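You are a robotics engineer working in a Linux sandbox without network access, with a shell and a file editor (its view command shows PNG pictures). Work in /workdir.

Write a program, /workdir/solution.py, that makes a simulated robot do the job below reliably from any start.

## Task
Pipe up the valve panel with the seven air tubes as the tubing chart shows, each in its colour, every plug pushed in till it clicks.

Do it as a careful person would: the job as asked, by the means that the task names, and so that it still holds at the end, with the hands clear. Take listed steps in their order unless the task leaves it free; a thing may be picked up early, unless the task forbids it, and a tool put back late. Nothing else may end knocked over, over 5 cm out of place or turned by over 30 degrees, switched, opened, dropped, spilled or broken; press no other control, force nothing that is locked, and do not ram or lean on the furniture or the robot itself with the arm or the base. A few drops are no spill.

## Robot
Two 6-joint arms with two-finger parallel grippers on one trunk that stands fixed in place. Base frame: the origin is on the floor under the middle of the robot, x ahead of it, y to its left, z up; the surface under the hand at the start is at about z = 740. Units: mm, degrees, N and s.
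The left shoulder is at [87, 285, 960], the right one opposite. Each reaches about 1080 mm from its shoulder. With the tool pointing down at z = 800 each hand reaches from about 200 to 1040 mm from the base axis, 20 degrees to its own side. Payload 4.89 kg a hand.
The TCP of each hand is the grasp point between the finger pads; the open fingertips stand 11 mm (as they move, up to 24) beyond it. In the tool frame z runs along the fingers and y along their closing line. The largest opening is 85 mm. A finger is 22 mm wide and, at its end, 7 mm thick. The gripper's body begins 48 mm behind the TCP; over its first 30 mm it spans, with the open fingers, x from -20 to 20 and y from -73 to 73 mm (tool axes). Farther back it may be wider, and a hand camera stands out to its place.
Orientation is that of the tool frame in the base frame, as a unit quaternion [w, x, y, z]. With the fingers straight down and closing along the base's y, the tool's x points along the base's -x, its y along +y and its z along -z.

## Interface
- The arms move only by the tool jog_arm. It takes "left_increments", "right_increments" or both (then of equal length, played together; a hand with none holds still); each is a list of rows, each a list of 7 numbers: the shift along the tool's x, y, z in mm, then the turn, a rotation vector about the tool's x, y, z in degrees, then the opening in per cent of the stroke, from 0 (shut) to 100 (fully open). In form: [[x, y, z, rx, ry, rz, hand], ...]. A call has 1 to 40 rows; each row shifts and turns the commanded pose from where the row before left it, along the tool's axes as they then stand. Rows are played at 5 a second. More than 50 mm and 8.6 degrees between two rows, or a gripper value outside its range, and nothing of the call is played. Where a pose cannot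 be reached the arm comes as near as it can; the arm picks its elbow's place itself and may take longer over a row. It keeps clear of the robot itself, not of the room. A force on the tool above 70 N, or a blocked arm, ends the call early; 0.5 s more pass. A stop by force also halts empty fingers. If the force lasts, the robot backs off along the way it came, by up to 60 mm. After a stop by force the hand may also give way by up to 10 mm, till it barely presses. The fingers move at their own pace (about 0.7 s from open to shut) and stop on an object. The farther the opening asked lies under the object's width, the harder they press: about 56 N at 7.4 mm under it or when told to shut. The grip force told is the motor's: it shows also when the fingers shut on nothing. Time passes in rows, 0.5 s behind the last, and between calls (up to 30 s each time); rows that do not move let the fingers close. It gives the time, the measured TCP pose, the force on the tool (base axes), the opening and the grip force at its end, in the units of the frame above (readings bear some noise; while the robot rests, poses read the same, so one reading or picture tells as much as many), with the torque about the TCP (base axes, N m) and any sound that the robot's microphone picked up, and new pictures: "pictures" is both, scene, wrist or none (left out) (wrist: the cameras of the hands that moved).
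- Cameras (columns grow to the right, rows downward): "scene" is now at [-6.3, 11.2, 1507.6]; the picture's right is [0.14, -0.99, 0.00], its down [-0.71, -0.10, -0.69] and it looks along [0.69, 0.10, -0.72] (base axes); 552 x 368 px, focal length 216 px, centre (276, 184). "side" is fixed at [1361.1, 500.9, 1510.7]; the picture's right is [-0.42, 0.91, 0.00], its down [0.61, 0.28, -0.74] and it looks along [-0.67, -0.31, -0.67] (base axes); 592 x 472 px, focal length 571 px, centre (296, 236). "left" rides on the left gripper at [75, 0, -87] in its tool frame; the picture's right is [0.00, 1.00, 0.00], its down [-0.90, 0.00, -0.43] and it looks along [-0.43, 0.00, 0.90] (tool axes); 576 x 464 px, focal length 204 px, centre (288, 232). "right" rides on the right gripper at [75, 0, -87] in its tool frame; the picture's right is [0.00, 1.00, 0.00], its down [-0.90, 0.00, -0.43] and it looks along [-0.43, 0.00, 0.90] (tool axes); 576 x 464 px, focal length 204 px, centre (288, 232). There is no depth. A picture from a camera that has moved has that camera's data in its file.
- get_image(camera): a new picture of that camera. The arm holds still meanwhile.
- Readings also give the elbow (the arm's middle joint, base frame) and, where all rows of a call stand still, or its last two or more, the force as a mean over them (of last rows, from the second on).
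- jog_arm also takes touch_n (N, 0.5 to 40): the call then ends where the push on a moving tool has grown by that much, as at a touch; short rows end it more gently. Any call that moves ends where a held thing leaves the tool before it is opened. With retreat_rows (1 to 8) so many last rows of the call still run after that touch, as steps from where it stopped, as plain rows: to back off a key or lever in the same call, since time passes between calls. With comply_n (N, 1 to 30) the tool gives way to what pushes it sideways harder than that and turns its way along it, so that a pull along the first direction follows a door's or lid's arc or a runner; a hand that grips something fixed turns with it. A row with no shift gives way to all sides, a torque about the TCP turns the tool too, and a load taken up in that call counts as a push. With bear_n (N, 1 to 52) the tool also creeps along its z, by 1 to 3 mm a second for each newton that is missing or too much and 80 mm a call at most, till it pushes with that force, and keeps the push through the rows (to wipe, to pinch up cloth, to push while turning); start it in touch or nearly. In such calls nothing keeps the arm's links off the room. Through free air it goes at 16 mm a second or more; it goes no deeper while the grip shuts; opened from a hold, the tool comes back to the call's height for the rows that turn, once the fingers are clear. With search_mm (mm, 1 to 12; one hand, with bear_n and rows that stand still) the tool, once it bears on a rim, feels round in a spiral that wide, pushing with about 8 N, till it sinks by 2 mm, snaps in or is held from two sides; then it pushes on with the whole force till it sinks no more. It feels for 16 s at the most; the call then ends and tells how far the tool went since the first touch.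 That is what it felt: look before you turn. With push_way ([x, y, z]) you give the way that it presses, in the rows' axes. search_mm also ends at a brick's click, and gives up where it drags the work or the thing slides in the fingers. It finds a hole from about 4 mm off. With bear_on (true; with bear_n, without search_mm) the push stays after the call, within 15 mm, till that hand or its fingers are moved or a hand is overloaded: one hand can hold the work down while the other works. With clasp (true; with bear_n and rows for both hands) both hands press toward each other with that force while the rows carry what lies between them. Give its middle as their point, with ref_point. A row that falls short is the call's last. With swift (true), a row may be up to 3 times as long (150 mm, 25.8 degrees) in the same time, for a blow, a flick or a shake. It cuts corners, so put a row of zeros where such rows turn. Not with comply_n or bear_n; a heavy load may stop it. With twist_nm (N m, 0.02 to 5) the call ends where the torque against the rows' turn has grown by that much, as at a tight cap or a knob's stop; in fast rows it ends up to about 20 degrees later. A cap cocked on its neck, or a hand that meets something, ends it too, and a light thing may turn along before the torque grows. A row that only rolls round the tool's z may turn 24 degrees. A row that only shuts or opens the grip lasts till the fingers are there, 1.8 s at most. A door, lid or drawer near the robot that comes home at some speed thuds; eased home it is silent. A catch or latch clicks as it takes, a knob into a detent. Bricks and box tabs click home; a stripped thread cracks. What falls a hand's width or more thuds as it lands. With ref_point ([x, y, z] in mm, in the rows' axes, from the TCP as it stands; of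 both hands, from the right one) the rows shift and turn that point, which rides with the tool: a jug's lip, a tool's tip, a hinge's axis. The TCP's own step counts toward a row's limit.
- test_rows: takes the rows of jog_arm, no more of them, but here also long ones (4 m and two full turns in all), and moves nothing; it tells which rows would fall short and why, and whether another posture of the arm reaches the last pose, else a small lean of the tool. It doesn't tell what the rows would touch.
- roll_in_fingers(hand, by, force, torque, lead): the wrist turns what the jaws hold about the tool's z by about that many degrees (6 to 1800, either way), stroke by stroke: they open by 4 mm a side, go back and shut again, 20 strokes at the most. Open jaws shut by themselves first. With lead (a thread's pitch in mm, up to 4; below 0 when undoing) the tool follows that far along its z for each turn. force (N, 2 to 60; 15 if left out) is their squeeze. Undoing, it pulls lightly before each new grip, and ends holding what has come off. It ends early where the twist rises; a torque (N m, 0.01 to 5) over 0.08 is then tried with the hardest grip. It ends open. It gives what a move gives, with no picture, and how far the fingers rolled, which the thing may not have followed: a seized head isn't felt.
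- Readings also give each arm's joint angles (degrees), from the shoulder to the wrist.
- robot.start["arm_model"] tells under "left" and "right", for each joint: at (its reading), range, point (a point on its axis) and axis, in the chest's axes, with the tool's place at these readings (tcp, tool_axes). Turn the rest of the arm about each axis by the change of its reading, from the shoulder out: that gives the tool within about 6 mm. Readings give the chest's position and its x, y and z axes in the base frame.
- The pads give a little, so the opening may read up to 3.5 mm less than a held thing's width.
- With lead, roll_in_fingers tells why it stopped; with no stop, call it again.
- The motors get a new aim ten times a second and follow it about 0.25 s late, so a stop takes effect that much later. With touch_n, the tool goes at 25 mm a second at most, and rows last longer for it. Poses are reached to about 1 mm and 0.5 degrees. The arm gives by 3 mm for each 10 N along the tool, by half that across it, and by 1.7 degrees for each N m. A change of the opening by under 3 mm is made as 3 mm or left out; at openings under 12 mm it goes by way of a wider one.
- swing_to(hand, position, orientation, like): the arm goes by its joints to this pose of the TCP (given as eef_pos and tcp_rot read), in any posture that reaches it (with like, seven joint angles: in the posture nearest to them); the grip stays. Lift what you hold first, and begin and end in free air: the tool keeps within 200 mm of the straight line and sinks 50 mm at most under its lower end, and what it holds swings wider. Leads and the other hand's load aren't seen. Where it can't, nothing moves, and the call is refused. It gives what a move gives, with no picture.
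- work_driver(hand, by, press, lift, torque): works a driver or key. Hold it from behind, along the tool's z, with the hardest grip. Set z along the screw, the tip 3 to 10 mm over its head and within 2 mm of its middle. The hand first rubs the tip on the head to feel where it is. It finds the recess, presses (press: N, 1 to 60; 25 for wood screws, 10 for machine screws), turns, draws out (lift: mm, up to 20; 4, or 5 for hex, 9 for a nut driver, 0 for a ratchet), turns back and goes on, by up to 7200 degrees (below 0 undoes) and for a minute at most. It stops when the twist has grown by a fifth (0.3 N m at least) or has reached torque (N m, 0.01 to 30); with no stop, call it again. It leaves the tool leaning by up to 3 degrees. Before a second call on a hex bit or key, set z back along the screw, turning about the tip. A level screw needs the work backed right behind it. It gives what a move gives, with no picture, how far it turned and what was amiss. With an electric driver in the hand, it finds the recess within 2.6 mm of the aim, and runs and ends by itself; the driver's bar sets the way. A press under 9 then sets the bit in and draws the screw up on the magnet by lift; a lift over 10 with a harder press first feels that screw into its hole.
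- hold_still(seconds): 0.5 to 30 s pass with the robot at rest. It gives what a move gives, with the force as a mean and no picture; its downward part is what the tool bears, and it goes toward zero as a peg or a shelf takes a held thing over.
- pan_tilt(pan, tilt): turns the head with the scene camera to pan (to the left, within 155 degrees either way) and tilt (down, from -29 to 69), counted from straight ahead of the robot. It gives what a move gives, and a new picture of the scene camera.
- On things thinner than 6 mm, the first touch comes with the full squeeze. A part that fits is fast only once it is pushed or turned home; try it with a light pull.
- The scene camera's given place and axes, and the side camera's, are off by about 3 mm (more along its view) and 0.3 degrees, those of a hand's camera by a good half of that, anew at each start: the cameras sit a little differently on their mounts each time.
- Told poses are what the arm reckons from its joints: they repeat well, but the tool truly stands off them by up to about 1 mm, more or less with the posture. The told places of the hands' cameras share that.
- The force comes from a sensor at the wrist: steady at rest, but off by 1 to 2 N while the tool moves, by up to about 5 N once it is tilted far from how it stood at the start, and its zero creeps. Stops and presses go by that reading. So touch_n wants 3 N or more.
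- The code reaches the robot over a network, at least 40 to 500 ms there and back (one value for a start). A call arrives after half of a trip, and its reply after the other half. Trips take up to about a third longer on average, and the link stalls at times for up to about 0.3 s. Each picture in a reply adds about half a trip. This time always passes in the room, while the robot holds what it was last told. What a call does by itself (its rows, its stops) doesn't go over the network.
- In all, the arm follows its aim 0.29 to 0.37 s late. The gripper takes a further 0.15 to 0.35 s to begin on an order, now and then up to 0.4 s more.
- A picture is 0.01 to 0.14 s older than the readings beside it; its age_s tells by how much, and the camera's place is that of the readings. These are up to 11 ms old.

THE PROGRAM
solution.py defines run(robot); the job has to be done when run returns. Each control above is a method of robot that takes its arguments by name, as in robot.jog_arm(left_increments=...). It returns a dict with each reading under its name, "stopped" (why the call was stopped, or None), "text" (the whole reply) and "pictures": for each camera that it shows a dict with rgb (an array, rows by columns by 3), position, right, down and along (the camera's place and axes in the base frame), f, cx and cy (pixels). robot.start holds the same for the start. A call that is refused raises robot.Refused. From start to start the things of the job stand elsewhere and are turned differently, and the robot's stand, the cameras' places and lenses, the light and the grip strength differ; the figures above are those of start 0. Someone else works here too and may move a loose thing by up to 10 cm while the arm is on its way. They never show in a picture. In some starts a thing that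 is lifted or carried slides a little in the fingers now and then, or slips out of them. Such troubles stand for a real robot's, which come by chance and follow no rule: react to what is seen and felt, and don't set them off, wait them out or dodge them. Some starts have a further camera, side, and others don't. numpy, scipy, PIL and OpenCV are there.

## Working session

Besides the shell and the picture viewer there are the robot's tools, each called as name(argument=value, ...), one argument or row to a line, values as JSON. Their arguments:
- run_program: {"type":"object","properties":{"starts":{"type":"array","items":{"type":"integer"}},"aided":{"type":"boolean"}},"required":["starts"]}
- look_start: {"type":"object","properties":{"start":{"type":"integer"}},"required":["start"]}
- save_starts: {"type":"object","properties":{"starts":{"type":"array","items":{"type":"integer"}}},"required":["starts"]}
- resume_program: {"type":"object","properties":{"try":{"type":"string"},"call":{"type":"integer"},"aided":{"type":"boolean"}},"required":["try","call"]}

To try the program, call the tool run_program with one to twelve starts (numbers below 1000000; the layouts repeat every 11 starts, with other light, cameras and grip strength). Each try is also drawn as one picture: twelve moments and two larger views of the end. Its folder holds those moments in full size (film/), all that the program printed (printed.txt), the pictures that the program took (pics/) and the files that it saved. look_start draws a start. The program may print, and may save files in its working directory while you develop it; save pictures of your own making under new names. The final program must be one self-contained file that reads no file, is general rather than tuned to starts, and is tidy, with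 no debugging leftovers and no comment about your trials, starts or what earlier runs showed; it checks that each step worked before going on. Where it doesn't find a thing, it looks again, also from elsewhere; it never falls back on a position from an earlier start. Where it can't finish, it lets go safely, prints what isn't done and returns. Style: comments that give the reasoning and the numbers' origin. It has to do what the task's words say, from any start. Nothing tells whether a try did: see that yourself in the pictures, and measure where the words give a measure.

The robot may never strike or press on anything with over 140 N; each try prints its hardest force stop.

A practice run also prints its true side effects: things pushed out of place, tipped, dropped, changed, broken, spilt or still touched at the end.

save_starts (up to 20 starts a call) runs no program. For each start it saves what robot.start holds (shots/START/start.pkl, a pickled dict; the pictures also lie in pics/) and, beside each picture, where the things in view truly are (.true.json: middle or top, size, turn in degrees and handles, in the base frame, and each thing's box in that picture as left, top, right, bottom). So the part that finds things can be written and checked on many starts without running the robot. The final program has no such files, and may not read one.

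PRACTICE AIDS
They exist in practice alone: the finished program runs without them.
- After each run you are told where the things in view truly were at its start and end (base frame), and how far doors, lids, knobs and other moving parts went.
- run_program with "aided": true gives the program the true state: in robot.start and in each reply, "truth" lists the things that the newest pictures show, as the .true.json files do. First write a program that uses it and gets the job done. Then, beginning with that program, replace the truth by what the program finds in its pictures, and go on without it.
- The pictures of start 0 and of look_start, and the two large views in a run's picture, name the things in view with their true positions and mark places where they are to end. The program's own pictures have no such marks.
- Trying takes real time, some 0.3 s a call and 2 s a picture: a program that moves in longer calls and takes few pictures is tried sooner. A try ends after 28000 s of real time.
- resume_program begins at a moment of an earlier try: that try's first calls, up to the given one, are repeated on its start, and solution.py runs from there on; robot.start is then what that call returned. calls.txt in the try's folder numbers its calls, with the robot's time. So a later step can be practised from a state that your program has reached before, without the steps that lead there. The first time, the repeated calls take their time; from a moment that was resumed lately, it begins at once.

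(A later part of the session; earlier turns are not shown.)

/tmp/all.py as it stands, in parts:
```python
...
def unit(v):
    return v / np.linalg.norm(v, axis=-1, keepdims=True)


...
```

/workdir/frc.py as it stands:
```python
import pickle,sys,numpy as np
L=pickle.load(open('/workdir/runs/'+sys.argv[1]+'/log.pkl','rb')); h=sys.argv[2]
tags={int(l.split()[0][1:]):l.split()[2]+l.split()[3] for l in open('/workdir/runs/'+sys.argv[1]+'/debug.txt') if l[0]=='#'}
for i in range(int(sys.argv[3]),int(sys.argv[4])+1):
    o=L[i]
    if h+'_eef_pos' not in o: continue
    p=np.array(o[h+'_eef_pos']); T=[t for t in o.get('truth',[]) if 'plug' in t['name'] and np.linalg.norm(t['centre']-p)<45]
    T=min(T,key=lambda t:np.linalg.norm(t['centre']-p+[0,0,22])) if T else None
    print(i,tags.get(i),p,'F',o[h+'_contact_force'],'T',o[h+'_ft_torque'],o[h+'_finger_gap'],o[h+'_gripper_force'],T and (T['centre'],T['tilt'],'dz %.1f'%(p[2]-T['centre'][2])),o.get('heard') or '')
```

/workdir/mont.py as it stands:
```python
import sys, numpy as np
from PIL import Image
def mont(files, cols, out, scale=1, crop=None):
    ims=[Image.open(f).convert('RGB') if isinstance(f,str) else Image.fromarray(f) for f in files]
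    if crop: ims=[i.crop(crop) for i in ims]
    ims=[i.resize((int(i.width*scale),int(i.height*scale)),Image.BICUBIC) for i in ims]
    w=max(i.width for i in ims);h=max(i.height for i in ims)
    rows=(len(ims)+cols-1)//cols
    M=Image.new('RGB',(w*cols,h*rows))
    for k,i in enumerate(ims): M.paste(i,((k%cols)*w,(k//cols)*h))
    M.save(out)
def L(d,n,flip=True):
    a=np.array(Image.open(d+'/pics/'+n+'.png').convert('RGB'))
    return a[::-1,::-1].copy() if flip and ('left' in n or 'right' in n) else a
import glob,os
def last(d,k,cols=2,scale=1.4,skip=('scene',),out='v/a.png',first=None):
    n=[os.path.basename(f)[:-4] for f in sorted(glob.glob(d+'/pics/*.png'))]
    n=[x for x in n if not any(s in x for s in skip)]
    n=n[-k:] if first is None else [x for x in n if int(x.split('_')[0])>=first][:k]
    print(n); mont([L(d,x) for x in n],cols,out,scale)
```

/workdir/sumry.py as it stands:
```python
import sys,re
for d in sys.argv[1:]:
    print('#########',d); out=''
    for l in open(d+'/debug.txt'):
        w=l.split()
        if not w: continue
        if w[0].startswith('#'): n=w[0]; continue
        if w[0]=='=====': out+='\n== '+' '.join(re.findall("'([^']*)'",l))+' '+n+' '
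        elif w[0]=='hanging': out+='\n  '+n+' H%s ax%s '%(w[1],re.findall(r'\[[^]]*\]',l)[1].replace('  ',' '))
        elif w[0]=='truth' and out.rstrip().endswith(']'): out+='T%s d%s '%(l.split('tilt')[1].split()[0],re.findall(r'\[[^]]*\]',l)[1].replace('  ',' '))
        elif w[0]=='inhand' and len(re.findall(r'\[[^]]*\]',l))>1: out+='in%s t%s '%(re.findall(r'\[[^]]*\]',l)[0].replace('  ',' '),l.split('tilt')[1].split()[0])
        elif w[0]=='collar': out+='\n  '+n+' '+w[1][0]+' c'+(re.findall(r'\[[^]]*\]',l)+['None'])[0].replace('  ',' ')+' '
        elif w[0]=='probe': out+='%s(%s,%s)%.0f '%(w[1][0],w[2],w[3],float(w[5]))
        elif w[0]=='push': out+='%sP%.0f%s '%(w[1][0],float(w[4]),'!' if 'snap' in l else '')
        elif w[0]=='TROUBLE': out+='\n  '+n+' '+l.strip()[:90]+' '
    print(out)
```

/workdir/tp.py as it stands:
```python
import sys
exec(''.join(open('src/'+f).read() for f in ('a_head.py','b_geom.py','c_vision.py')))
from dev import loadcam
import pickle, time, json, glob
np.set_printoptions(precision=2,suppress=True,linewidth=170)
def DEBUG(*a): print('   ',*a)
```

```bash
cd /workdir && python sumry.py runs/012_start1 runs/012_start2 runs/012_start6 runs/012_start9
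```

```text
######### runs/012_start1

== TEAL SHUT 3B #4 
  #14 H0.89 ax[ -0.6 -8.5 -56.7] T2 d[0.6 1.6 0.9] 
  #25 H0.97 ax[ 0.6 13.7 -55.6] T9 d[ 0.2 -0.8 0.2] 
  #32 l c[ 0.5 -0.1 0. ] in[-2.  0.8 -1.5] t5 
  #32 r c[ 0.1 -0.1 0. ] in[ 0.1 -0.2 -1.1] t4 l(0,0)1 l(2.5,0)5 r(0,0)5 lP6 lP7 lP12 lP16! rP11 rP16! 
== TEAL OPEN 3A #47 
  #58 H0.94 ax[ -0.5 11.7 -56.1] T2 d[ 0.5 -1.5 1. ] 
  #69 H0.94 ax[ -1.1 -14.2 -55.5] T10 d[ 0.6 1.6 -0.5] 
  #76 l c[0.3 0.1 0. ] in[-1.9 1.1 -0.3] t3 
  #76 r c[-0. -0.2 0. ] in[-0.4 0.1 -1.6] t9 l(0,0)4 r(0,0)2 r(2.5,0)2 r(-2.5,0)2 r(5,0)5 lP14! rP5 rP6 rP7 rP9 rP7 rP8 r(-5,0)2 r(0,2.5)4 rP13 rP16! 
== 2A BLACK OPEN #103 
  #114 H0.97 ax[ -2.5  9.8 -56.4] 
  #125 H0.94 ax[ -1.1 -12.8 -55.8] 
  #132 l c[0.4 0.1 0. ] 
  #132 r c[-0.2 0.2 0. ] l(0,0)1 l(2.5,0)2 l(-2.5,0)1 l(5,0)1 l(-5,0)1 l(0,2.5)1 l(0,-2.5)1 l(7.5,0)1 l(-7.5,0)10 r(0,0)6 lP15 lP15 lP15 lP15 lP13 lP13 
  #159 TROUBLE the plug does not go into 2A 
  #169 H0.92 ax[ 0.1 -13.7 -55.6] 
  #176 l c[ 0.2 -0.1 0. ] 
  #176 r c[-0.3 0.1 0. ] l(0,0)0 l(2.5,0)1 l(-2.5,0)1 l(5,0)0 l(-5,0)0 l(0,2.5)0 l(0,-2.5)1 l(7.5,0)1 l(-7.5,0)1 r(0,0)5 
  #195 TROUBLE the plug does not go into 2A 
  #205 H0.93 ax[ -1.1 -14.2 -55.5] 
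  #212 l c[-0.1 0.3 0. ] 
  #212 r c[ 0. -0.1 0. ] l(0,0)-0 l(2.5,0)1 l(-2.5,0)-0 l(5,0)-0 l(-5,0)-0 l(0,2.5)0 l(0,-2.5)-0 l(7.5,0)-0 l(-7.5,0)0 r(0,0)6 
  #231 TROUBLE the plug does not go into 2A 
  #251 H0.94 ax[ -1.4  6.5 -56.9] T2 d[ 0.3 0.6 -0.8] 
  #262 H0.94 ax[ -0.5 -14.7 -55.4] T9 d[0.3 1.5 0.3] 
  #269 l c[0.3 0.3 0. ] in[-0.5 0.7 0.2] t4 
  #269 r c[-0.1 0.2 0. ] in[ 1. -0.8 1.2] t4 l(0,0)-0 l(2.5,0)4 r(0,0)3 lP7 lP8 lP9 lP14! rP10 rP11 rP11 rP15! 
== 2B BLACK SHUT #287 
  #298 H0.95 ax[ -0.3 -7.8 -56.8] T1 d[0.9 1.5 0.8] 
  #309 H0.96 ax[ -0.4 13.4 -55.7] T9 d[-0.1 -0.8 0.2] 
  #316 l c[0.1 0.1 0. ] in[-0.8 1.2 -0.2] t6 
  #316 r c[-0.2 0.  0. ] in[-0.9 -0.5 -0.4] t4 l(0,0)0 l(2.5,0)4 r(0,0)5 lP7 lP7 lP10 lP14! rP15! 
== RED SHUT 1B #330 
  #337 TROUBLE the fingers did not shut on the sleeve alone 
######### runs/012_start2

== TEAL SHUT 3B #4 
  #14 H0.92 ax[ -0.2 -9.9 -56.4] 
  #25 H0.93 ax[ 0.  11.5 -56.1] 
  #32 l c[-0. -0.7 0. ] 
  #32 r c[0.2 0.1 0. ] l(0,0)1 l(2.5,0)5 r(0,0)7 lP6 lP7 lP11 lP16! rP11 rP15! 
== TEAL OPEN 3A #47 
  #58 H0.95 ax[ 0.6  8.6 -56.6] T3 d[ 0.6 -1.5 -0.8] 
  #69 H0.96 ax[ -0. -14.1 -55.5] T9 d[ 0.8 0.1 -0.1] 
  #76 l c[-0.6 -0.4 0. ] in[ 0.3 -0.4 0.5] t4 
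  #76 r c[0.2 0.4 0. ] in[-1.7 0.4 0.3] t6 l(0,0)4 r(0,0)1 r(2.5,0)5 lP14! rP5 rP8 rP13 rP14 rP13 rP13 r(-2.5,0)3 rP3 rP3 rP4 rP4 rP3 rP3 r(5,0)4 rP4 rP4 rP4 rP4 rP3 rP3 r(-5,0)4 rP4 rP4 rP4 rP4 rP3 rP3 r(0,2.5)4 rP4 rP4 rP3 rP3 rP4 rP4 r(0,-2.5)4 rP4 rP4 rP3 rP3 rP4 rP4 r(7.5,0)4 rP4 rP4 rP4 rP4 rP3 rP3 r(-7.5,0)11 rP18 rP18 rP18 rP18 rP16 rP16 
  #160 TROUBLE the plug does not go into 3A 
  #170 H0.84 ax[ 0.  31.9 -47.6] T33 d[ 0.8 -0.9 -1.1] 
  #177 l c[-0.5 -0.1 0. ] in[0.4 0.4 0.2] t1 
  #177 r c[0.2 0.2 0. ] in[-1. -0.1 -0.8] t0 l(0,0)6 r(0,0)6 lP14! rP16! 
== 2A BLACK OPEN #185 
  #196 H0.96 ax[ -0.9  7.5 -56.8] T1 d[ 0.4 -1. -0.1] 
  #207 H0.95 ax[ -0. -13. -55.8] 
  #214 l c[0.3 0.1 0. ] in[-0.5 0.1 0.3] t3 
  #214 r c[ 0.3 -0.  0. ] in[0.1 0.2 1.2] t6 l(0,0)4 r(0,0)4 lP11 lP14! rP6 rP16! 
== 2B BLACK SHUT #224 
  #235 H0.98 ax[ -0.9 -7.4 -56.8] T2 d[0.5 0.1 0.3] 
  #246 H0.94 ax[ -0.6 12.4 -55.9] T9 d[ 0.7 -0.3 -1.9] 
  #253 TROUBLE stopped in row 19 (right hand): the held thing left the tool; the commanded pose i 
  #268 H0.91 ax[ -0.2 14.7 -55.4] 
  #272 H0.94 ax[ -0.  12.9 -55.8] T10 d[-0.2 -0.9 0. ] 
  #279 l c[0.3 0.2 0. ] in[-0.4 0.3 -0.2] t5 
  #279 r c[0.2 0.3 0. ] in[-1.1 -0.5 0.3] t2 l(0,0)5 r(0,0)5 lP15! rP12 rP17! 
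== RED SHUT 1B #288 
  #299 H0.98 ax[ 0.5 -8.4 -56.7] T3 d[0.2 0.4 0.4] 
  #310 H0.95 ax[ -0.2 12.5 -55.9] T9 d[ 0.8 -1.4 -1. ] 
  #315 TROUBLE stopped in row 6 (right hand): the held thing left the tool; the commanded pose is 
  #324 H0.96 ax[ 1.4 13.7 -55.6] T10 d[ 0.8 -0.9 -0.7] 
  #331 l c[-0.1 -0.3 0. ] in[-0.6 0.2 -1.3] t4 
  #331 r c[ 0. -0.1 0. ] in[-1.3 -0.4 0.8] t3 l(0,0)1 l(2.5,0)4 r(0,0)0 r(2.5,0)6 lP8 lP10 lP11 lP16! rP11 rP12 rP15! 
== RED OPEN 1A #350 
  #361 H0.98 ax[ -0.9  5.9 -57. ] T2 d[ 0.5 -1.5 -1.1] 
  #372 H0.96 ax[ 0.5 -12.1 -56. ] T8 d[ 0.1 1.1 -0.4] 
  #379 l c[ 0. -0.2 0. ] in[-0.2 0.2 -0.2] t4 
  #379 r c[-0.1 0.4 0. ] in[ 0.5 0.4 -0.3] t4 l(0,0)4 r(0,0)5 lP11 lP14! rP7 rP12 rP16! 
== AIR OUT AIR IN #391 
  #403 H0.94 ax[ -4.4  8.8 -56.4] T2 d[ 1. -2.6 -1.3] 
  #414 H0.71 ax[ 9.7 -13.9 -54.8] T10 d[-2.1 1.3 -1.8] 
  #421 l cNone in[-3.  0.5 1.8] t8 
  #421 r c[0. 0.1 0. ] in[-2.6 0.  1.1] t5 l(0,0)-1 l(2.5,0)-1 l(-2.5,0)-1 l(5,0)3 r(0,0)0 r(2.5,0)1 r(-2.5,0)0 r(5,0)4 lP4 lP4 lP14! rP5 rP6 rP11 rP15! 
######### runs/012_start6

== TEAL SHUT 3B #4 
  #14 H0.83 ax[ 5.1 -14.1 -55.3] 
  #18 H0.63 ax[ 1.3 -1.5 -57.3] 
  #22 H0.9 ax[ -1. -10.8 -56.3] T2 d[-0.8 1.7 0.7] 
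  #33 H0.93 ax[ -0.1 15.9 -55.1] T12 d[-0.4 1.6 -3.2] 
  #40 l c[-0.5 0.5 0. ] in[-1.6 0.2 -1. ] t6 
  #40 r c[0. 0.1 0. ] in[-0.4 0.1 3.8] t4 l(0,0)2 l(2.5,0)6 r(0,0)2 r(2.5,0)-2 r(-2.5,0)-2 r(5,0)-2 r(-5,0)-2 r(0,2.5)2 r(0,-2.5)-1 r(7.5,0)-1 r(-7.5,0)-2 
  #61 TROUBLE the plug does not go into 3B 
  #71 H0.91 ax[ -6.3 15.6 -54.8] T13 d[-0.2 0.3 -3.3] 
  #78 l c[-0.4 0.6 0. ] in[-2.2 0.2 -1.5] t6 
  #78 r c[0.6 0.2 0. ] in[-0.8 0.2 2. ] t1 l(0,0)2 l(2.5,0)5 r(0,0)4 lP8 lP9 lP10 lP17! rP10 rP14 rP13 rP13 rP13 rP15 r(2.5,0)5 rP6 rP6 rP10 rP10 rP10 rP11 r(-2.5,0)6 rP6 rP6 rP7 rP7 rP6 rP7 r(5,0)7 rP7 rP7 rP16 rP20 rP19 rP19! 
== TEAL OPEN 3A #129 
  #140 H0.93 ax[ -2.5  9.8 -56.4] 
  #151 H0.95 ax[ -1.2 -13.6 -55.7] 
  #158 l c[-0.7 0.7 0. ] 
  #158 r c[-0.3 -0.1 0. ] l(0,0)5 r(0,0)1 r(2.5,0)0 r(-2.5,0)1 r(5,0)1 r(-5,0)1 r(0,2.5)5 lP14! rP6 rP12 rP17 rP20 rP20 rP20 r(0,-2.5)8 rP8 rP8 rP7 rP8 rP8 rP8 r(7.5,0)8 rP8 rP8 rP8 rP8 rP7 rP7 r(-7.5,0)8 rP8 rP8 rP9 rP9 rP7 rP7 
  #210 TROUBLE the plug does not go into 3A 
  #220 H0.88 ax[ 0.9 33.3 -46.6] 
  #227 l cNone 
  #227 r c[-0.2 -0.2 0. ] l(0,0)1 l(2.5,0)5 r(0,0)-2 r(2.5,0)-2 r(-2.5,0)-2 r(5,0)-2 r(-5,0)-2 r(0,2.5)4 lP14! rP9 rP10 rP9 rP12 rP11 rP12 
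  #252 TROUBLE a hand fell 16 mm short of its aim 
  #255 TROUBLE a hand fell 12 mm short of its aim 
######### runs/012_start9

== TEAL SHUT 3B #4 
  #14 H0.89 ax[ -0.3 -10. -56.4] T3 d[0.4 1.9 1.8] 
  #25 H0.96 ax[ 0.6 14.1 -55.5] T10 d[ 0.7 -0.4 -1.8] 
  #32 l c[-0.9 0.4 0. ] in[-5.6 0.5 -2.1] t9 
  #32 r c[ 0.2 -0.1 0. ] in[-0.3 0.2 0.9] t5 l(0,0)2 l(2.5,0)2 l(-2.5,0)9 r(0,0)0 r(2.5,0)4 lP15 lP15 lP15 lP16 lP15 lP16 l(5,0)4 lP5 lP7 lP18 lP18 lP12 lP21 l(-5,0)10 lP19 lP20 lP18 lP18 lP23 lP23 l(0,2.5)10 lP17 lP17 lP18 lP18 lP17 lP18 l(0,-2.5)11 lP17 lP18 lP18 lP18 lP22 lP22 l(7.5,0)10 lP22 lP22 lP21 lP22 lP22 lP22 l(-7.5,0)12 lP20 lP21 lP18 lP18 lP26 lP24 
  #109 TROUBLE the plug does not go into TEAL SHUT 
  #112 TROUBLE a hand fell 7 mm short of its aim 
  #122 H0.88 ax[ -7.1 -16.2 -54.5] T14 d[1.4 1.6 0.7] 
  #129 l c[-0.7 0.8 0. ] in[-0.4 1.1 -0.3] t6 
  #129 r c[-0.5 -0.2 0. ] in[-0.3 0.6 1. ] t6 l(0,0)5 r(0,0)0 r(2.5,0)4 lP8 lP11 lP14! rP5 rP5 rP16! 
== TEAL OPEN 3A #145 
  #156 H0.92 ax[ -1.  7.5 -56.8] T1 d[ 0.2 -0.7 -0.8] 
  #167 H0.95 ax[ -0.3 -15.9 -55. ] T8 d[0.5 2.2 0.9] 
  #174 l c[-0.6 0.3 0. ] in[-0.5 0.1 -0.2] t7 
  #174 r c[-0.2 0.  0. ] in[-1.2 -0.4 0.3] t6 l(0,0)-0 l(2.5,0)3 r(0,0)1 r(2.5,0)5 lP5 lP6 lP14! rP6 rP6 rP12 rP17! 
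  #193 TROUBLE a hand fell 6 mm short of its aim 
== 2A BLACK OPEN #196 
  #207 H0.96 ax[ -0.5  7.9 -56.7] 
  #218 H0.94 ax[ -0.2 -16.5 -54.9] 
  #225 l c[-0.8 -0.1 0. ] 
  #225 r c[0.2 0. 0. ] l(0,0)-1 l(2.5,0)3 l(-2.5,0)-1 l(5,0)-0 l(-5,0)-1 l(0,2.5)-1 l(0,-2.5)-1 l(7.5,0)-1 l(-7.5,0)9 r(0,0)1 r(2.5,0)5 lP12 lP13 lP14 lP14 lP13 lP14 
  #254 TROUBLE the plug does not go into 2A 
```

```bash
cd /workdir && sed -n 60,100p runs/012_start6/calls.txt | cut -c1-200; python frc.py 012_start6 right 76 110; cat t14.py
```

```text
60 128.1 s jog_arm
61 129.5 s jog_arm
62 129.7 s get_image
63 131.6 s jog_arm
64 135.1 s jog_arm
65 139.5 s jog_arm
66 139.6 s get_image
67 141.3 s jog_arm
68 142.8 s jog_arm
69 145.8 s jog_arm
70 147.8 s jog_arm
71 149.9 s jog_arm
72 150.2 s get_image
73 152.2 s jog_arm
74 153.8 s jog_arm
75 155.6 s jog_arm
76 158.7 s jog_arm
77 158.8 s get_image
78 165.3 s jog_arm
79 165.6 s get_image
80 167.5 s jog_arm
81 169.1 s jog_arm
82 170.5 s jog_arm
83 172.3 s jog_arm
84 174.2 s jog_arm
85 176.4 s jog_arm
86 177.3 s jog_arm
87 179.2 s jog_arm
88 181.5 s jog_arm
89 183.5 s jog_arm
90 185.7 s jog_arm
91 186.8 s jog_arm
92 188.9 s jog_arm
93 191.1 s jog_arm
94 192.5 s jog_arm
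95 194.4 s jog_arm
96 196.4 s jog_arm
97 198.2 s jog_arm
98 199.7 s jog_arm
99 201.4 s jog_arm
100 203.5 s jog_arm
76 plug_in:699R [715.4 -19.7 893. ] F [0.8, 0.2, -2.0] T [-0.02, -0.09, -0.04] 12.8 52.6 ([722.0, -18.0, 867.0], 1, 'dz 26.0') 
78 plug_in:702R [830.9 -76.4 853.8] F [0.5, 0.2, -1.9] T [-0.02, -0.12, -0.04] 12.8 52.8 ([837.0, -75.0, 827.0], 1, 'dz 26.8') 
80 press:723L [830.5 -76.2 854.2] F [0.1, -0.2, -2.2] T [0.03, -0.19, -0.02] 12.8 52.5 ([837.0, -75.0, 828.0], 1, 'dz 26.2') 
81 holes:736L [830.7 -76.1 853.9] F [0.3, -0.2, -2.3] T [0.04, -0.17, -0.01] 12.8 52.7 ([837.0, -75.0, 827.0], 1, 'dz 26.9') 
82 press:723L [830.6 -76.2 854. ] F [0.3, 0.0, -2.2] T [0.0, -0.16, -0.03] 12.8 52.6 ([837.0, -75.0, 828.0], 1, 'dz 26.0') 
83 press:723R [832.  -74.5 838.3] F [0.9, 3.6, 5.5] T [0.21, -0.17, 0.03] 12.8 52.9 ([838.0, -73.0, 812.0], 1, 'dz 26.3') 
84 press:723L [831.9 -74.5 838.3] F [-1.9, -0.6, -0.3] T [0.03, 0.01, 0.02] 12.8 52.3 ([838.0, -73.0, 812.0], 1, 'dz 26.3') 
85 press:723L [832.  -74.4 838.4] F [-1.3, -0.5, -0.6] T [0.02, -0.01, 0.01] 12.8 51.8 ([838.0, -73.0, 812.0], 1, 'dz 26.4') 
86 press:723L [832.  -74.5 838.4] F [-2.3, -0.5, 0.8] T [0.02, 0.05, 0.01] 12.8 52.8 ([838.0, -73.0, 812.0], 1, 'dz 26.4') 
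87 press:723L [832.  -74.4 838.4] F [-1.5, -0.2, 0.8] T [0.01, -0.02, 0.0] 12.8 53.2 ([838.0, -73.0, 812.0], 1, 'dz 26.4') 
88 press:723L [832.  -74.4 838.5] F [-1.6, -0.1, 1.3] T [-0.03, 0.09, -0.03] 12.8 52.4 ([838.0, -73.0, 812.0], 1, 'dz 26.5') snap
89 press:723R [831.9 -74.5 832.6] F [-1.5, 0.0, -1.2] T [-0.03, -0.13, 0.0] 12.8 52.5 ([839.0, -73.0, 807.0], 2, 'dz 25.6') 
90 press:723R [832.5 -74.7 829.1] F [1.9, 0.5, -1.5] T [0.04, -0.28, 0.06] 12.8 52.5 ([839.0, -73.0, 806.0], 2, 'dz 23.1') 
91 press:723R [829.3 -75.1 828.7] F [10.7, 4.6, -12.3] T [0.1, -0.08, -0.01] 12.8 52.5 ([837.0, -73.0, 806.0], 3, 'dz 22.7') 
92 press:723R [828.9 -75.4 828.5] F [5.7, 3.0, -1.7] T [0.06, -0.26, -0.01] 12.8 52.5 ([837.0, -74.0, 806.0], 2, 'dz 22.5') 
93 press:723R [828.8 -75.5 828.3] F [-0.3, -0.2, -0.6] T [0.0, -0.1, -0.01] 12.8 52.4 ([838.0, -74.0, 806.0], 2, 'dz 22.3') 
94 press:723R [835.6 -74.4 830.1] F [-3.6, 2.5, -10.8] T [0.0, -0.13, 0.02] 12.8 52.7 ([839.0, -73.0, 807.0], 3, 'dz 23.1') 
95 press:723R [835.5 -74.5 830.1] F [-5.1, 1.4, 1.2] T [0.0, -0.01, -0.02] 12.8 52.6 ([839.0, -73.0, 807.0], 2, 'dz 23.1') 
96 press:723R [836.1 -74.4 828.4] F [-2.6, 2.0, -0.7] T [0.03, -0.13, 0.03] 12.8 52.8 ([839.0, -73.0, 807.0], 3, 'dz 21.4') 
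97 holes:736R [836.2 -76.7 847.1] F [0.7, -0.1, -2.7] T [0.02, -0.16, 0.0] 12.8 53.0 ([841.0, -75.0, 826.0], 5, 'dz 21.1') 
98 press:723R [836.  -76.  837.4] F [0.6, -0.7, 5.1] T [-0.05, -0.12, -0.02] 12.8 53.2 ([841.0, -75.0, 816.0], 4, 'dz 21.4') 
99 press:723R [836.  -75.9 837.3] F [-0.1, 0.3, 0.3] T [-0.06, -0.12, -0.05] 12.8 52.7 ([841.0, -75.0, 816.0], 4, 'dz 21.3') 
100 press:723R [836.2 -75.7 837. ] F [0.4, 0.0, 0.1] T [0.03, -0.24, 0.0] 12.8 53.1 ([841.0, -75.0, 816.0], 3, 'dz 21.0') 
101 press:723R [828.1 -75.7 834.3] F [0.1, 0.8, 0.1] T [0.09, -0.03, 0.05] 12.8 53.5 ([836.0, -74.0, 814.0], 10, 'dz 20.3') 
102 press:723R [828.1 -75.7 832.3] F [-0.6, 3.2, -0.6] T [0.13, -0.1, 0.03] 12.8 52.8 ([835.0, -74.0, 812.0], 9, 'dz 20.3') 
103 press:723R [828.2 -75.7 832.1] F [-0.1, 3.2, -1.3] T [0.12, -0.09, 0.02] 12.8 52.8 ([836.0, -74.0, 812.0], 8, 'dz 20.1') 
104 press:723R [838.  -74.1 833.8] F [-7.5, 4.6, -2.2] T [0.2, 0.23, -0.01] 12.8 52.6 ([840.0, -73.0, 813.0], 7, 'dz 20.8') 
105 press:723R [838.  -74.1 832.6] F [-2.4, 0.9, 0.0] T [0.01, -0.09, 0.02] 12.8 52.8 ([840.0, -73.0, 811.0], 7, 'dz 21.6') 
106 press:723R [837.9 -74.  832.5] F [-2.4, 1.3, -0.5] T [0.03, -0.25, 0.04] 12.8 52.9 ([840.0, -73.0, 811.0], 7, 'dz 21.5') 
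107 holes:736R [830.4 -76.5 844.7] F [1.0, -0.1, -1.9] T [0.03, -0.05, -0.01] 12.8 52.7 ([835.0, -75.0, 824.0], 0, 'dz 20.7') 
108 press:723R [830.3 -76.6 836.8] F [-0.5, -0.3, 7.1] T [-0.03, -0.06, -0.02] 12.8 52.6 ([835.0, -75.0, 816.0], 1, 'dz 20.8') 
109 press:723R [830.5 -76.4 836.7] F [0.7, 0.7, -0.1] T [-0.01, -0.21, -0.04] 12.8 53.3 ([835.0, -75.0, 816.0], 0, 'dz 20.7') 
110 press:723R [829.8 -76.6 836.7] F [1.1, 0.5, 1.0] T [-0.06, -0.12, -0.05] 12.8 52.7 ([835.0, -75.0, 816.0], 1, 'dz 20.7') 
from tp import *
import tp,re
from mont import mont
tp.DEBUG=lambda *a:None
def setup(d):
    L=pickle.load(open(d+'/log.pkl','rb'))
    p0=find_panel([View(L[0]['pictures'][h]) for h in HANDS])
    return L,{h:calibrate([View(L[i]['pictures'][h]) for i in range(1,5)],p0) for h in HANDS}
def crop(v,c,fits=(),w=40,S=8,im=None):
    u=v.project(c).astype(int); im=v.picture['rgb'] if im is None else cv2.cvtColor((np.clip(im,0,1)*255).astype(np.uint8),cv2.COLOR_GRAY2RGB)
    im=cv2.copyMakeBorder(im,w,w,w,w,0)[max(0,u[1]):u[1]+2*w,max(0,u[0]):u[0]+2*w]
    im=cv2.resize(im,None,fx=S,fy=S,interpolation=cv2.INTER_CUBIC)
    for (cc,a),col in zip(fits,[(255,0,0),(0,255,0)]):
        for p in v.project(outline(v,cc[None],a[None],0)[0]): cv2.circle(im,tuple(((p-u+w)*S).astype(int)),2,col,-1)
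    return im[::-1,::-1].copy()
if __name__=='__main__':
    ims=[]
    for d,k,h in [('runs/011_start1',12,'left'),('runs/011_start1',22,'right'),('runs/011_start9',12,'left'),('runs/011_start2',12,'left')]:
        L,C=setup(d); panel,mount=C[h]
        vs=[View(L[i]['pictures'][h],mount) for i in (k,k+1)]
        near=panel.to_base((-150,-60-(45 if h=='right' else 0),55))
        f=find_hanging(vs,'yellow',near,60)
        for v in vs: ims+=[crop(v,f[0],[f],S=5),crop(v,f[0],[f],S=5,im=v.likeness('yellow'))]
    mont(ims,4,'v/a.png')
```

```bash
cd /workdir && cat > src/x_common.py <<'EOF'

def tr(o, h):
    p = np.array(o[h + '_eef_pos']); T = [t for t in o.get('truth', []) if 'plug' in t['name'] and np.linalg.norm(t['centre'] - p) < 50]
    T = min(T, key=lambda t: np.linalg.norm(t['centre'] - p + [0, 0, 22])) if T else None
    print('%.1f' % o['time'], p, 'F', o[h + '_contact_force'], 'T', o[h + '_ft_torque'], o[h + '_finger_gap'], T and (T['centre'], T['tilt']), o.get('heard') or '', o['stopped'] or '')
def axes_of(o, h):
    w, x, y, z = o[h + '_tcp_rot']; return Rotation.from_quat([x, y, z, w]).as_matrix()
EOF
cat > src/x1.py <<'EOF'
def run(robot):
    o = robot.start; h = 'right'; R = axes_of(o, h); tr(o, h)
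    for k in range(16):
        d = R.T @ [0, 0, -1.5]
        o = robot.jog_arm(right_increments=[list(d) + [0, 0, 0, 0]] + [[0] * 7] * 3); tr(o, h)
        if o['stopped'] or 'snap' in str(o.get('heard')): break
    print(o['text'])
    robot.get_image(camera='right')
EOF
cat src/a_head.py src/b_geom.py src/x_common.py src/x1.py > solution.py; sed -i '1,12{/^"""Pipe/,/^"""$/d}' solution.py; python -m py_compile solution.py; head -5 solution.py
```

```text
import cv2
import numpy as np
from scipy.optimize import least_squares
from scipy.spatial.transform import Rotation
```

resume_program(
  try="012_start6",
  call=88,
  aided=true,
)

```text
start 6: the program ran to its end; ended at 207 s after 17 calls; force stops 0; side effects: air line yellow e a is still touched; air line yellow e b is still touched; picture: runs/013_start6/film.png
truly, at the start (base frame, mm): black air tube middle [776.0, 264.0, 743.0]; black tube plug middle [780.0, 431.0, 746.0], turned -94.0 degrees; black tube plug middle [773.0, 97.0, 746.0], turned -25.0 degrees; blue air tube middle [733.0, 297.0, 743.0]; blue tube plug middle [738.0, 464.0, 746.0], turned -155.0 degrees; blue tube plug middle [728.0, 130.0, 746.0], turned -15.0 degrees; yellow air tube middle [755.0, -222.0, 743.0]; yellow tube plug middle [728.0, -57.0, 746.0], turned 6.0 degrees; yellow tube plug middle [781.0, -387.0, 746.0], turned -174.0 degrees; blue air tube middle [688.0, 327.0, 743.0]; blue tube plug middle [698.0, 494.0, 746.0], turned -157.0 degrees; blue tube plug middle [678.0, 161.0, 746.0], turned -17.0 degrees; yellow air tube middle [761.0, -162.0, 744.0]; yellow tube plug middle [759.0, 5.0, 746.0], turned 1.0 degrees; yellow tube plug middle [733.0, -324.0, 746.0], turned 162.0 degrees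; blue air tube middle [644.0, 261.0, 743.0]
truly, at the end (base frame, mm): black air tube middle [776.0, 264.0, 743.0]; black tube plug middle [780.0, 431.0, 746.0], turned -94.0 degrees; black tube plug middle [773.0, 97.0, 746.0], turned -25.0 degrees; blue air tube middle [733.0, 297.0, 743.0]; blue tube plug middle [738.0, 464.0, 746.0], turned -155.0 degrees; blue tube plug middle [728.0, 130.0, 746.0], turned -15.0 degrees; yellow air tube middle [755.0, -222.0, 743.0]; yellow tube plug middle [728.0, -57.0, 746.0], turned -4.0 degrees; yellow tube plug middle [781.0, -387.0, 746.0], turned -169.0 degrees; blue air tube middle [688.0, 327.0, 743.0]; blue tube plug middle [698.0, 494.0, 746.0], turned -157.0 degrees; blue tube plug middle [678.0, 161.0, 746.0], turned -17.0 degrees; yellow air tube middle [905.0, -54.0, 872.0]; yellow tube plug middle [908.0, 13.0, 800.0], turned -79.0 degrees; yellow tube plug middle [838.0, -73.0, 807.0], turned -161.0 degrees; blue air tube middle [644.0, 261.0, 743.0]
06, -0.04] 12.8 ([838.0, -73.0, 812.0], 1)  
184.7 [831.9 -74.5 838.6] F [-3.3, -0.5, 6.6] T [-0.05, 0.11, -0.03] 12.8 ([838.0, -73.0, 812.0], 1)  
186.3 [831.9 -74.5 838.5] F [-3.4, -0.7, 8.0] T [-0.04, 0.09, -0.02] 12.8 ([838.0, -73.0, 812.0], 1)  
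187.9 [831.6 -74.7 838. ] F [-1.2, -0.1, 10.7] T [-0.09, 0.02, -0.05] 12.8 ([838.0, -73.0, 812.0], 1)  
189.5 [831.9 -74.5 834.8] F [-3.1, -0.3, 7.7] T [-0.06, -0.01, -0.03] 12.8 ([838.0, -73.0, 809.0], 1)  
191.1 [831.7 -74.6 834.8] F [-1.0, -0.2, 9.2] T [-0.03, -0.05, -0.03] 12.8 ([838.0, -73.0, 809.0], 1)  
192.7 [831.8 -74.5 834.7] F [-3.9, -0.9, 13.0] T [-0.05, 0.03, -0.03] 12.8 ([838.0, -73.0, 808.0], 1)  
194.3 [831.6 -74.6 834.5] F [-2.1, -0.7, 14.1] T [-0.07, -0.03, -0.03] 12.8 ([838.0, -73.0, 808.0], 1)  
195.8 [831.7 -74.5 834.1] F [-4.6, -1.3, 15.5] T [-0.03, 0.0, -0.01] 12.8 ([838.0, -73.0, 808.0], 1)  
197.4 [831.6 -74.6 834. ] F [-3.1, -1.2, 17.3] T [-0.03, -0.07, -0.01] 12.8 ([838.0, -73.0, 808.0], 1)  
199.0 [831.5 -74.6 833.9] F [-3.4, -1.5, 20.0] T [-0.02, -0.11, 0.0] 12.8 ([838.0, -73.0, 808.0], 1)  
200.6 [831.5 -74.2 833.6] F [-3.5, -1.5, 22.2] T [-0.06, -0.05, -0.01] 12.8 ([838.0, -73.0, 807.0], 1)  
202.2 [831.5 -74.2 833.6] F [-3.6, -1.6, 23.8] T [-0.06, -0.08, 0.0] 12.8 ([838.0, -73.0, 807.0], 1)  
203.8 [831.4 -74.2 833.3] F [-3.6, -1.9, 26.9] T [-0.05, -0.06, 0.01] 12.8 ([838.0, -73.0, 807.0], 1)  
205.4 [831.5 -74.2 833.2] F [-4.1, -2.2, 28.9] T [-0.03, -0.08, 0.02] 12.8 ([838.0, -73.0, 807.0], 1)  
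207.0 [831.5 -74.5 832.9] F [-4.3, -1.9, 30.4] T [-0.07, -0.1, -0.03] 12.8 ([838.0, -73.0, 807.0], 1)  
time: 207.0
left_eef_pos: [903.4, 20.0, 820.8]
left_tcp_rot: [0.366, 0.455, 0.785, -0.207]
left_contact_force: [6.7, -3.0, 3.8]
left_mean force: [6.8, -3.35, 3.9]
left_ft_torque: [0.08, -0.09, 0.08]
left_finger_gap: 12.8
left_gripper_force: 52.5
left_joint angles: [8.0, 63.5, 0.0, 62.8, 162.5, 53.2, -39.8]
left_elbow: [436.1, 360.0, 1150.0]
right_eef_pos: [831.5, -74.5, 832.9]
right_tcp_rot: [0.313, -0.088, 0.945, 0.03]
right_contact_force: [-4.3, -1.9, 30.4]
right_mean force: [-4.44, -2.07, 30.43]
right_ft_torque: [-0.07, -0.1, -0.03]
right_finger_gap: 12.8
right_gripper_force: 53.2
right_joint angles: [15.9, 50.0, 0.0, 82.8, 169.2, 93.0, 4.2]
right_elbow: [371.0, -323.9, 1233.0]
right joints allow a turn about the tool's z of: [170.0, -180.0]
chest position: [-0.5, -0.1, 959.9]
chest axes: [[1.0, 0.0, 0.0009], [0.0, 1.0, 0.0001], [-0.0009, -0.0001, 1.0]]
head pan, tilt: [4.3, 38.0]
```

```bash
cd /workdir && cat > mkx.sh <<'EOF'
#!/bin/bash
cd /workdir
cat src/a_head.py src/b_geom.py src/x_common.py src/$1 > solution.py; sed -i '1,12{/^"""Pipe/,/^"""$/d}' solution.py; python -m py_compile solution.py
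EOF
chmod +x mkx.sh; cat > src/x1.py <<'EOF'
def run(robot):
    o = robot.start; h = 'right'; R = axes_of(o, h); tr(o, h)
    for k in range(18):
        d = R.T @ [0, 0, -1.5 if k else -20]
        o = robot.jog_arm(right_increments=[list(d/(1 if k else 5)) + [0, 0, 0, 0]]*(1 if k else 5) + [[0] * 7] * 3); tr(o, h)
        if o['stopped'] or 'snap' in str(o.get('heard')): break
EOF
./mkx.sh x1.py
```

```text
(no output)
```

resume_program(
  try="012_start6",
  call=88,
  aided=true,
)

```text
start 6: the program ran to its end; ended at 203 s after 13 calls; force stops 0; side effects: air line yellow e a is still touched; air line yellow e b is still touched; picture: runs/014_start6/film.png
truly, at the start (base frame, mm): black air tube middle [776.0, 264.0, 743.0]; black tube plug middle [780.0, 431.0, 746.0], turned -94.0 degrees; black tube plug middle [773.0, 97.0, 746.0], turned -25.0 degrees; blue air tube middle [733.0, 297.0, 743.0]; blue tube plug middle [738.0, 464.0, 746.0], turned -155.0 degrees; blue tube plug middle [728.0, 130.0, 746.0], turned -15.0 degrees; yellow air tube middle [755.0, -222.0, 743.0]; yellow tube plug middle [728.0, -57.0, 746.0], turned 6.0 degrees; yellow tube plug middle [781.0, -387.0, 746.0], turned -174.0 degrees; blue air tube middle [688.0, 327.0, 743.0]; blue tube plug middle [698.0, 494.0, 746.0], turned -157.0 degrees; blue tube plug middle [678.0, 161.0, 746.0], turned -17.0 degrees; yellow air tube middle [761.0, -162.0, 744.0]; yellow tube plug middle [759.0, 5.0, 746.0], turned 1.0 degrees; yellow tube plug middle [733.0, -324.0, 746.0], turned 162.0 degrees; blue air tube middle [644.0, 261.0, 743.0]
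truly, at the end (base frame, mm): black air tube middle [776.0, 264.0, 743.0]; black tube plug middle [780.0, 431.0, 746.0], turned -94.0 degrees; black tube plug middle [773.0, 97.0, 746.0], turned -25.0 degrees; blue air tube middle [733.0, 297.0, 743.0]; blue tube plug middle [738.0, 464.0, 746.0], turned -155.0 degrees; blue tube plug middle [728.0, 130.0, 746.0], turned -15.0 degrees; yellow air tube middle [755.0, -222.0, 743.0]; yellow tube plug middle [728.0, -57.0, 746.0], turned -4.0 degrees; yellow tube plug middle [781.0, -387.0, 746.0], turned -169.0 degrees; blue air tube middle [688.0, 327.0, 743.0]; blue tube plug middle [698.0, 494.0, 746.0], turned -157.0 degrees; blue tube plug middle [678.0, 161.0, 746.0], turned -17.0 degrees; yellow air tube middle [904.0, -55.0, 870.0]; yellow tube plug middle [908.0, 13.0, 800.0], turned -79.0 degrees; yellow tube plug middle [838.0, -73.0, 802.0], turned -161.0 degrees; blue air tube middle [644.0, 261.0, 743.0]
181.5 [832.  -74.5 838.6] F [-1.6, -0.1, 1.3] T [-0.03, 0.09, -0.03] 12.8 ([838.0, -73.0, 812.0], 1) snap stopped in row 8 (left hand): the force on the tool changed by as much as was asked; the commanded pose now lies on the row's line, as far along as the tool got
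183.9 [831.9 -74.4 833.7] F [-7.5, -2.3, 26.1] T [-0.06, -0.12, -0.04] 12.8 ([839.0, -73.0, 807.0], 2)  
185.5 [831.9 -74.4 833.7] F [-7.8, -2.4, 27.6] T [-0.06, -0.13, -0.03] 12.8 ([839.0, -73.0, 807.0], 2)  
187.1 [831.8 -74.4 833.6] F [-8.2, -2.7, 31.1] T [-0.06, -0.13, -0.03] 12.8 ([839.0, -73.0, 807.0], 2)  
188.7 [831.8 -74.4 833.5] F [-8.6, -2.9, 32.8] T [-0.05, -0.17, -0.02] 12.8 ([839.0, -73.0, 807.0], 2)  
190.2 [831.9 -74.5 832. ] F [-6.2, -2.7, 33.6] T [-0.03, -0.23, -0.02] 12.8 ([839.0, -73.0, 806.0], 2)  
191.8 [832.  -74.5 831.8] F [-8.7, -3.0, 35.5] T [-0.07, -0.18, -0.04] 12.8 ([839.0, -73.0, 806.0], 2)  
193.4 [831.9 -74.5 831.5] F [-6.4, -2.8, 36.9] T [-0.05, -0.2, -0.02] 12.8 ([839.0, -73.0, 806.0], 2)  
195.0 [831.8 -74.3 831.3] F [-6.9, -2.8, 39.1] T [-0.06, -0.19, -0.03] 12.8 ([839.0, -73.0, 806.0], 2)  
196.7 [831.8 -74.4 831.1] F [-7.1, -3.3, 42.1] T [-0.06, -0.2, -0.03] 12.8 ([839.0, -73.0, 806.0], 2)  
198.3 [831.8 -74.4 830.8] F [-7.0, -3.2, 43.5] T [-0.09, -0.22, -0.04] 12.8 ([839.0, -73.0, 806.0], 2)  
199.8 [831.9 -74.7 830.2] F [-7.4, -3.6, 45.3] T [-0.04, -0.23, -0.02] 12.8 ([839.0, -73.0, 806.0], 2)  
201.4 [831.9 -74.7 829.7] F [-7.9, -3.7, 47.7] T [-0.08, -0.21, -0.03] 12.8 ([839.0, -73.0, 806.0], 2)  
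203.0 [832.2 -74.6 823.6] F [-6.2, -3.5, 38.8] T [0.03, -0.25, 0.03] 12.8 ([838.0, -73.0, 802.0], 1) snap
```

```bash
cd /workdir && python - <<'EOF'
import pickle,glob,numpy as np
for d in sorted(glob.glob('runs/01[012]*')):
    try: L=pickle.load(open(d+'/log.pkl','rb'))
    except Exception as e: print(d,e); continue
    print(d,[round(float(np.median([o[h+'_gripper_force'] for o in L if h+'_gripper_force' in o and 11<o[h+'_finger_gap']<14] or [0])),1) for h in ('left','right')])
EOF
cat > src/x1.py <<'EOF'
def run(robot):
    o = robot.start; h = 'right'; R = axes_of(o, h); tr(o, h)
    def go(d, n, g, **k):
        o = robot.jog_arm(right_increments=[list(R.T @ d / n) + [0, 0, 0, g / .85]] * n + [[0] * 6 + [g / .85]] * 2, **k); tr(o, h); return o
    o = go(-22 * Z, 5, 0)
    o = go(17 * Z, 3, 0)
    o = go(0 * Z, 1, 20)
    p = np.array(o[h + '_eef_pos'])
    corner = p + R @ [11, 0, 23.5]
    print('corner', corner)
    ahead = unit(R[:, 2] * [1, 1, 0])
    o = go(2.4 * ahead + (826 + 8 - corner[2]) * Z, 4, 20)
    o = go(0 * Z, 1, 6, pictures='wrist')
    robot.get_image(camera='side')
    for k in range(16):
        o = go(-3 * Z, 1, 6)
        if o['stopped'] or 'snap' in str(o.get('heard')) or o[h + '_contact_force'][2] > 56: break
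    robot.get_image(camera='right')
EOF
./mkx.sh x1.py
```

```text
runs/010_start0 [0.0, 0.0]
runs/010_start10 [0.0, 0.0]
runs/010_start2 [0.0, 0.0]
runs/010_start3 [0.0, 0.0]
runs/010_start5 [0.0, 0.0]
runs/010_start6 [0.0, 0.0]
runs/010_start7 [0.0, 0.0]
runs/010_start9 [0.0, 0.0]
runs/011_start1 [51.5, 51.8]
runs/011_start2 [48.8, 48.6]
runs/011_start9 [0.0, 56.8]
runs/012_start1 [51.8, 51.8]
runs/012_start2 [48.8, 48.8]
runs/012_start6 [52.7, 52.7]
runs/012_start9 [56.7, 56.7]
```

resume_program(
  try="012_start6",
  call=88,
  aided=true,
)

```text
start 6: the program ran to its end; ended at 214 s after 22 calls; force stops 0; side effects: air line yellow e a is still touched; air line yellow e b is still touched; air line yellow e is still touched; picture: runs/015_start6/film.png
truly, at the start (base frame, mm): black air tube middle [776.0, 264.0, 743.0]; black tube plug middle [780.0, 431.0, 746.0], turned -94.0 degrees; black tube plug middle [773.0, 97.0, 746.0], turned -25.0 degrees; blue air tube middle [733.0, 297.0, 743.0]; blue tube plug middle [738.0, 464.0, 746.0], turned -155.0 degrees; blue tube plug middle [728.0, 130.0, 746.0], turned -15.0 degrees; yellow air tube middle [755.0, -222.0, 743.0]; yellow tube plug middle [728.0, -57.0, 746.0], turned 6.0 degrees; yellow tube plug middle [781.0, -387.0, 746.0], turned -174.0 degrees; blue air tube middle [688.0, 327.0, 743.0]; blue tube plug middle [698.0, 494.0, 746.0], turned -157.0 degrees; blue tube plug middle [678.0, 161.0, 746.0], turned -17.0 degrees; yellow air tube middle [761.0, -162.0, 744.0]; yellow tube plug middle [759.0, 5.0, 746.0], turned 1.0 degrees; yellow tube plug middle [733.0, -324.0, 746.0], turned 162.0 degrees; blue air tube middle [644.0, 261.0, 743.0]
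truly, at the end (base frame, mm): black air tube middle [776.0, 264.0, 743.0]; black tube plug middle [780.0, 431.0, 746.0], turned -94.0 degrees; black tube plug middle [773.0, 97.0, 746.0], turned -25.0 degrees; blue air tube middle [733.0, 297.0, 743.0]; blue tube plug middle [738.0, 464.0, 746.0], turned -155.0 degrees; blue tube plug middle [728.0, 130.0, 746.0], turned -15.0 degrees; yellow air tube middle [755.0, -222.0, 743.0]; yellow tube plug middle [728.0, -57.0, 746.0], turned -4.0 degrees; yellow tube plug middle [781.0, -387.0, 746.0], turned -169.0 degrees; blue air tube middle [688.0, 327.0, 743.0]; blue tube plug middle [698.0, 494.0, 746.0], turned -157.0 degrees; blue tube plug middle [678.0, 161.0, 746.0], turned -17.0 degrees; yellow air tube middle [906.0, -53.0, 873.0]; yellow tube plug middle [908.0, 13.0, 800.0], turned -79.0 degrees; yellow tube plug middle [839.0, -73.0, 807.0], turned -160.0 degrees; blue air tube middle [644.0, 261.0, 743.0]
181.5 [832.  -74.5 838.6] F [-1.6, -0.1, 1.3] T [-0.03, 0.09, -0.03] 12.8 ([838.0, -73.0, 812.0], 1) snap stopped in row 8 (left hand): the force on the tool changed by as much as was asked; the commanded pose now lies on the row's line, as far along as the tool got
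183.7 [831.8 -74.4 833.4] F [-7.7, -2.7, 29.1] T [-0.05, -0.08, -0.01] 12.8 ([839.0, -73.0, 807.0], 2)  
185.5 [832.3 -74.3 833.5] F [-2.2, 0.0, 1.5] T [0.0, -0.14, -0.04] 12.8 ([839.0, -73.0, 807.0], 3)  
187.7 [832.3 -74.4 833.5] F [0.5, 0.4, -1.8] T [-0.04, -0.14, -0.05] 20.5 ([839.0, -73.0, 807.0], 2)  
corner [836.82096482 -73.50237907 807.96560841]
189.7 [835.3 -74.4 858.9] F [0.5, 0.1, -2.0] T [-0.01, -0.14, -0.02] 20.5 None  
191.9 [835.3 -74.5 858.8] F [0.9, 0.3, -2.2] T [-0.03, -0.1, -0.02] 6.4 None  
193.6 [835.3 -73.5 855.6] F [0.3, 0.0, -1.5] T [0.0, -0.14, -0.02] 6.4 ([838.0, -73.0, 807.0], 2)  
194.9 [835.4 -73.8 852.5] F [0.9, 0.0, -1.3] T [0.0, -0.06, -0.01] 6.4 ([838.0, -73.0, 807.0], 2)  
196.4 [835.5 -73.6 852. ] F [0.7, 0.0, 2.7] T [0.0, -0.05, -0.01] 6.4 ([838.0, -73.0, 807.0], 2)  
197.8 [835.4 -73.6 851.7] F [0.1, -0.2, 7.5] T [-0.03, -0.09, -0.02] 6.4 ([838.0, -73.0, 807.0], 2)  
199.2 [835.3 -73.6 851.7] F [-0.5, -0.5, 10.7] T [-0.01, -0.1, -0.02] 6.4 ([838.0, -73.0, 807.0], 2)  
200.6 [835.3 -73.6 851.6] F [-1.0, -1.0, 15.6] T [-0.01, -0.09, -0.01] 6.4 ([838.0, -73.0, 807.0], 2)  
202.0 [835.3 -73.5 851.5] F [-1.9, -1.0, 20.6] T [-0.06, -0.14, -0.03] 6.4 ([839.0, -73.0, 807.0], 2)  
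203.4 [835.2 -73.4 851.2] F [-1.9, -1.3, 25.5] T [-0.06, -0.15, -0.01] 6.4 ([839.0, -73.0, 807.0], 2)  
204.8 [835.3 -73.4 851.1] F [-2.5, -1.8, 30.3] T [-0.04, -0.2, 0.0] 6.7 ([839.0, -73.0, 807.0], 3)  
206.2 [835.2 -73.3 851. ] F [-3.9, -2.3, 35.7] T [-0.09, -0.17, -0.01] 6.7 ([839.0, -73.0, 807.0], 3)  
207.7 [835.2 -73.3 851. ] F [-4.3, -2.5, 38.6] T [-0.11, -0.19, -0.02] 6.7 ([839.0, -73.0, 807.0], 3)  
209.0 [835.1 -73.3 850.9] F [-5.1, -2.9, 43.8] T [-0.14, -0.13, -0.02] 6.7 ([839.0, -73.0, 807.0], 3)  
210.5 [835.  -73.4 850.8] F [-5.9, -1.3, 48.4] T [-0.07, -0.2, 0.03] 6.7 ([839.0, -73.0, 807.0], 3)  
211.9 [835.  -73.4 850.5] F [-6.7, -3.3, 53.5] T [-0.15, -0.2, -0.01] 6.7 ([839.0, -73.0, 807.0], 3)  
213.3 [834.9 -73.4 850.4] F [-7.7, -1.9, 58.3] T [-0.11, -0.24, 0.01] 6.7 ([839.0, -73.0, 807.0], 3)
```

```bash
cd /workdir && cat > src/x1.py <<'EOF'
def run(robot):
    o = robot.start; h = 'right'; R = axes_of(o, h); tr(o, h)
    def go(d, n, g, **k):
        o = robot.jog_arm(right_increments=[list(R.T @ d / n) + [0, 0, 0, g / .85]] * n + [[0] * 6 + [g / .85]] * 2, **k); tr(o, h); return o
    o = go(-18 * Z, 5, 0)
    for d in [-X, -X, -X, -Y, -2*Z, -2*Z-.3*X, -2*Z-.3*X, -2*Z-.3*X, -2*Z-.3*X, -2*Z-.3*X, -2*Z-.3*X, -2*Z, -2*Z, -2*Z]:
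        print(d, end=' ')
        o = go(d, 1, 0)
        if o['stopped'] or 'snap' in str(o.get('heard')) or o[h + '_contact_force'][2] > 56: break
    print(o['truth'][13:15])
EOF
./mkx.sh x1.py
```

```text
(no output)
```

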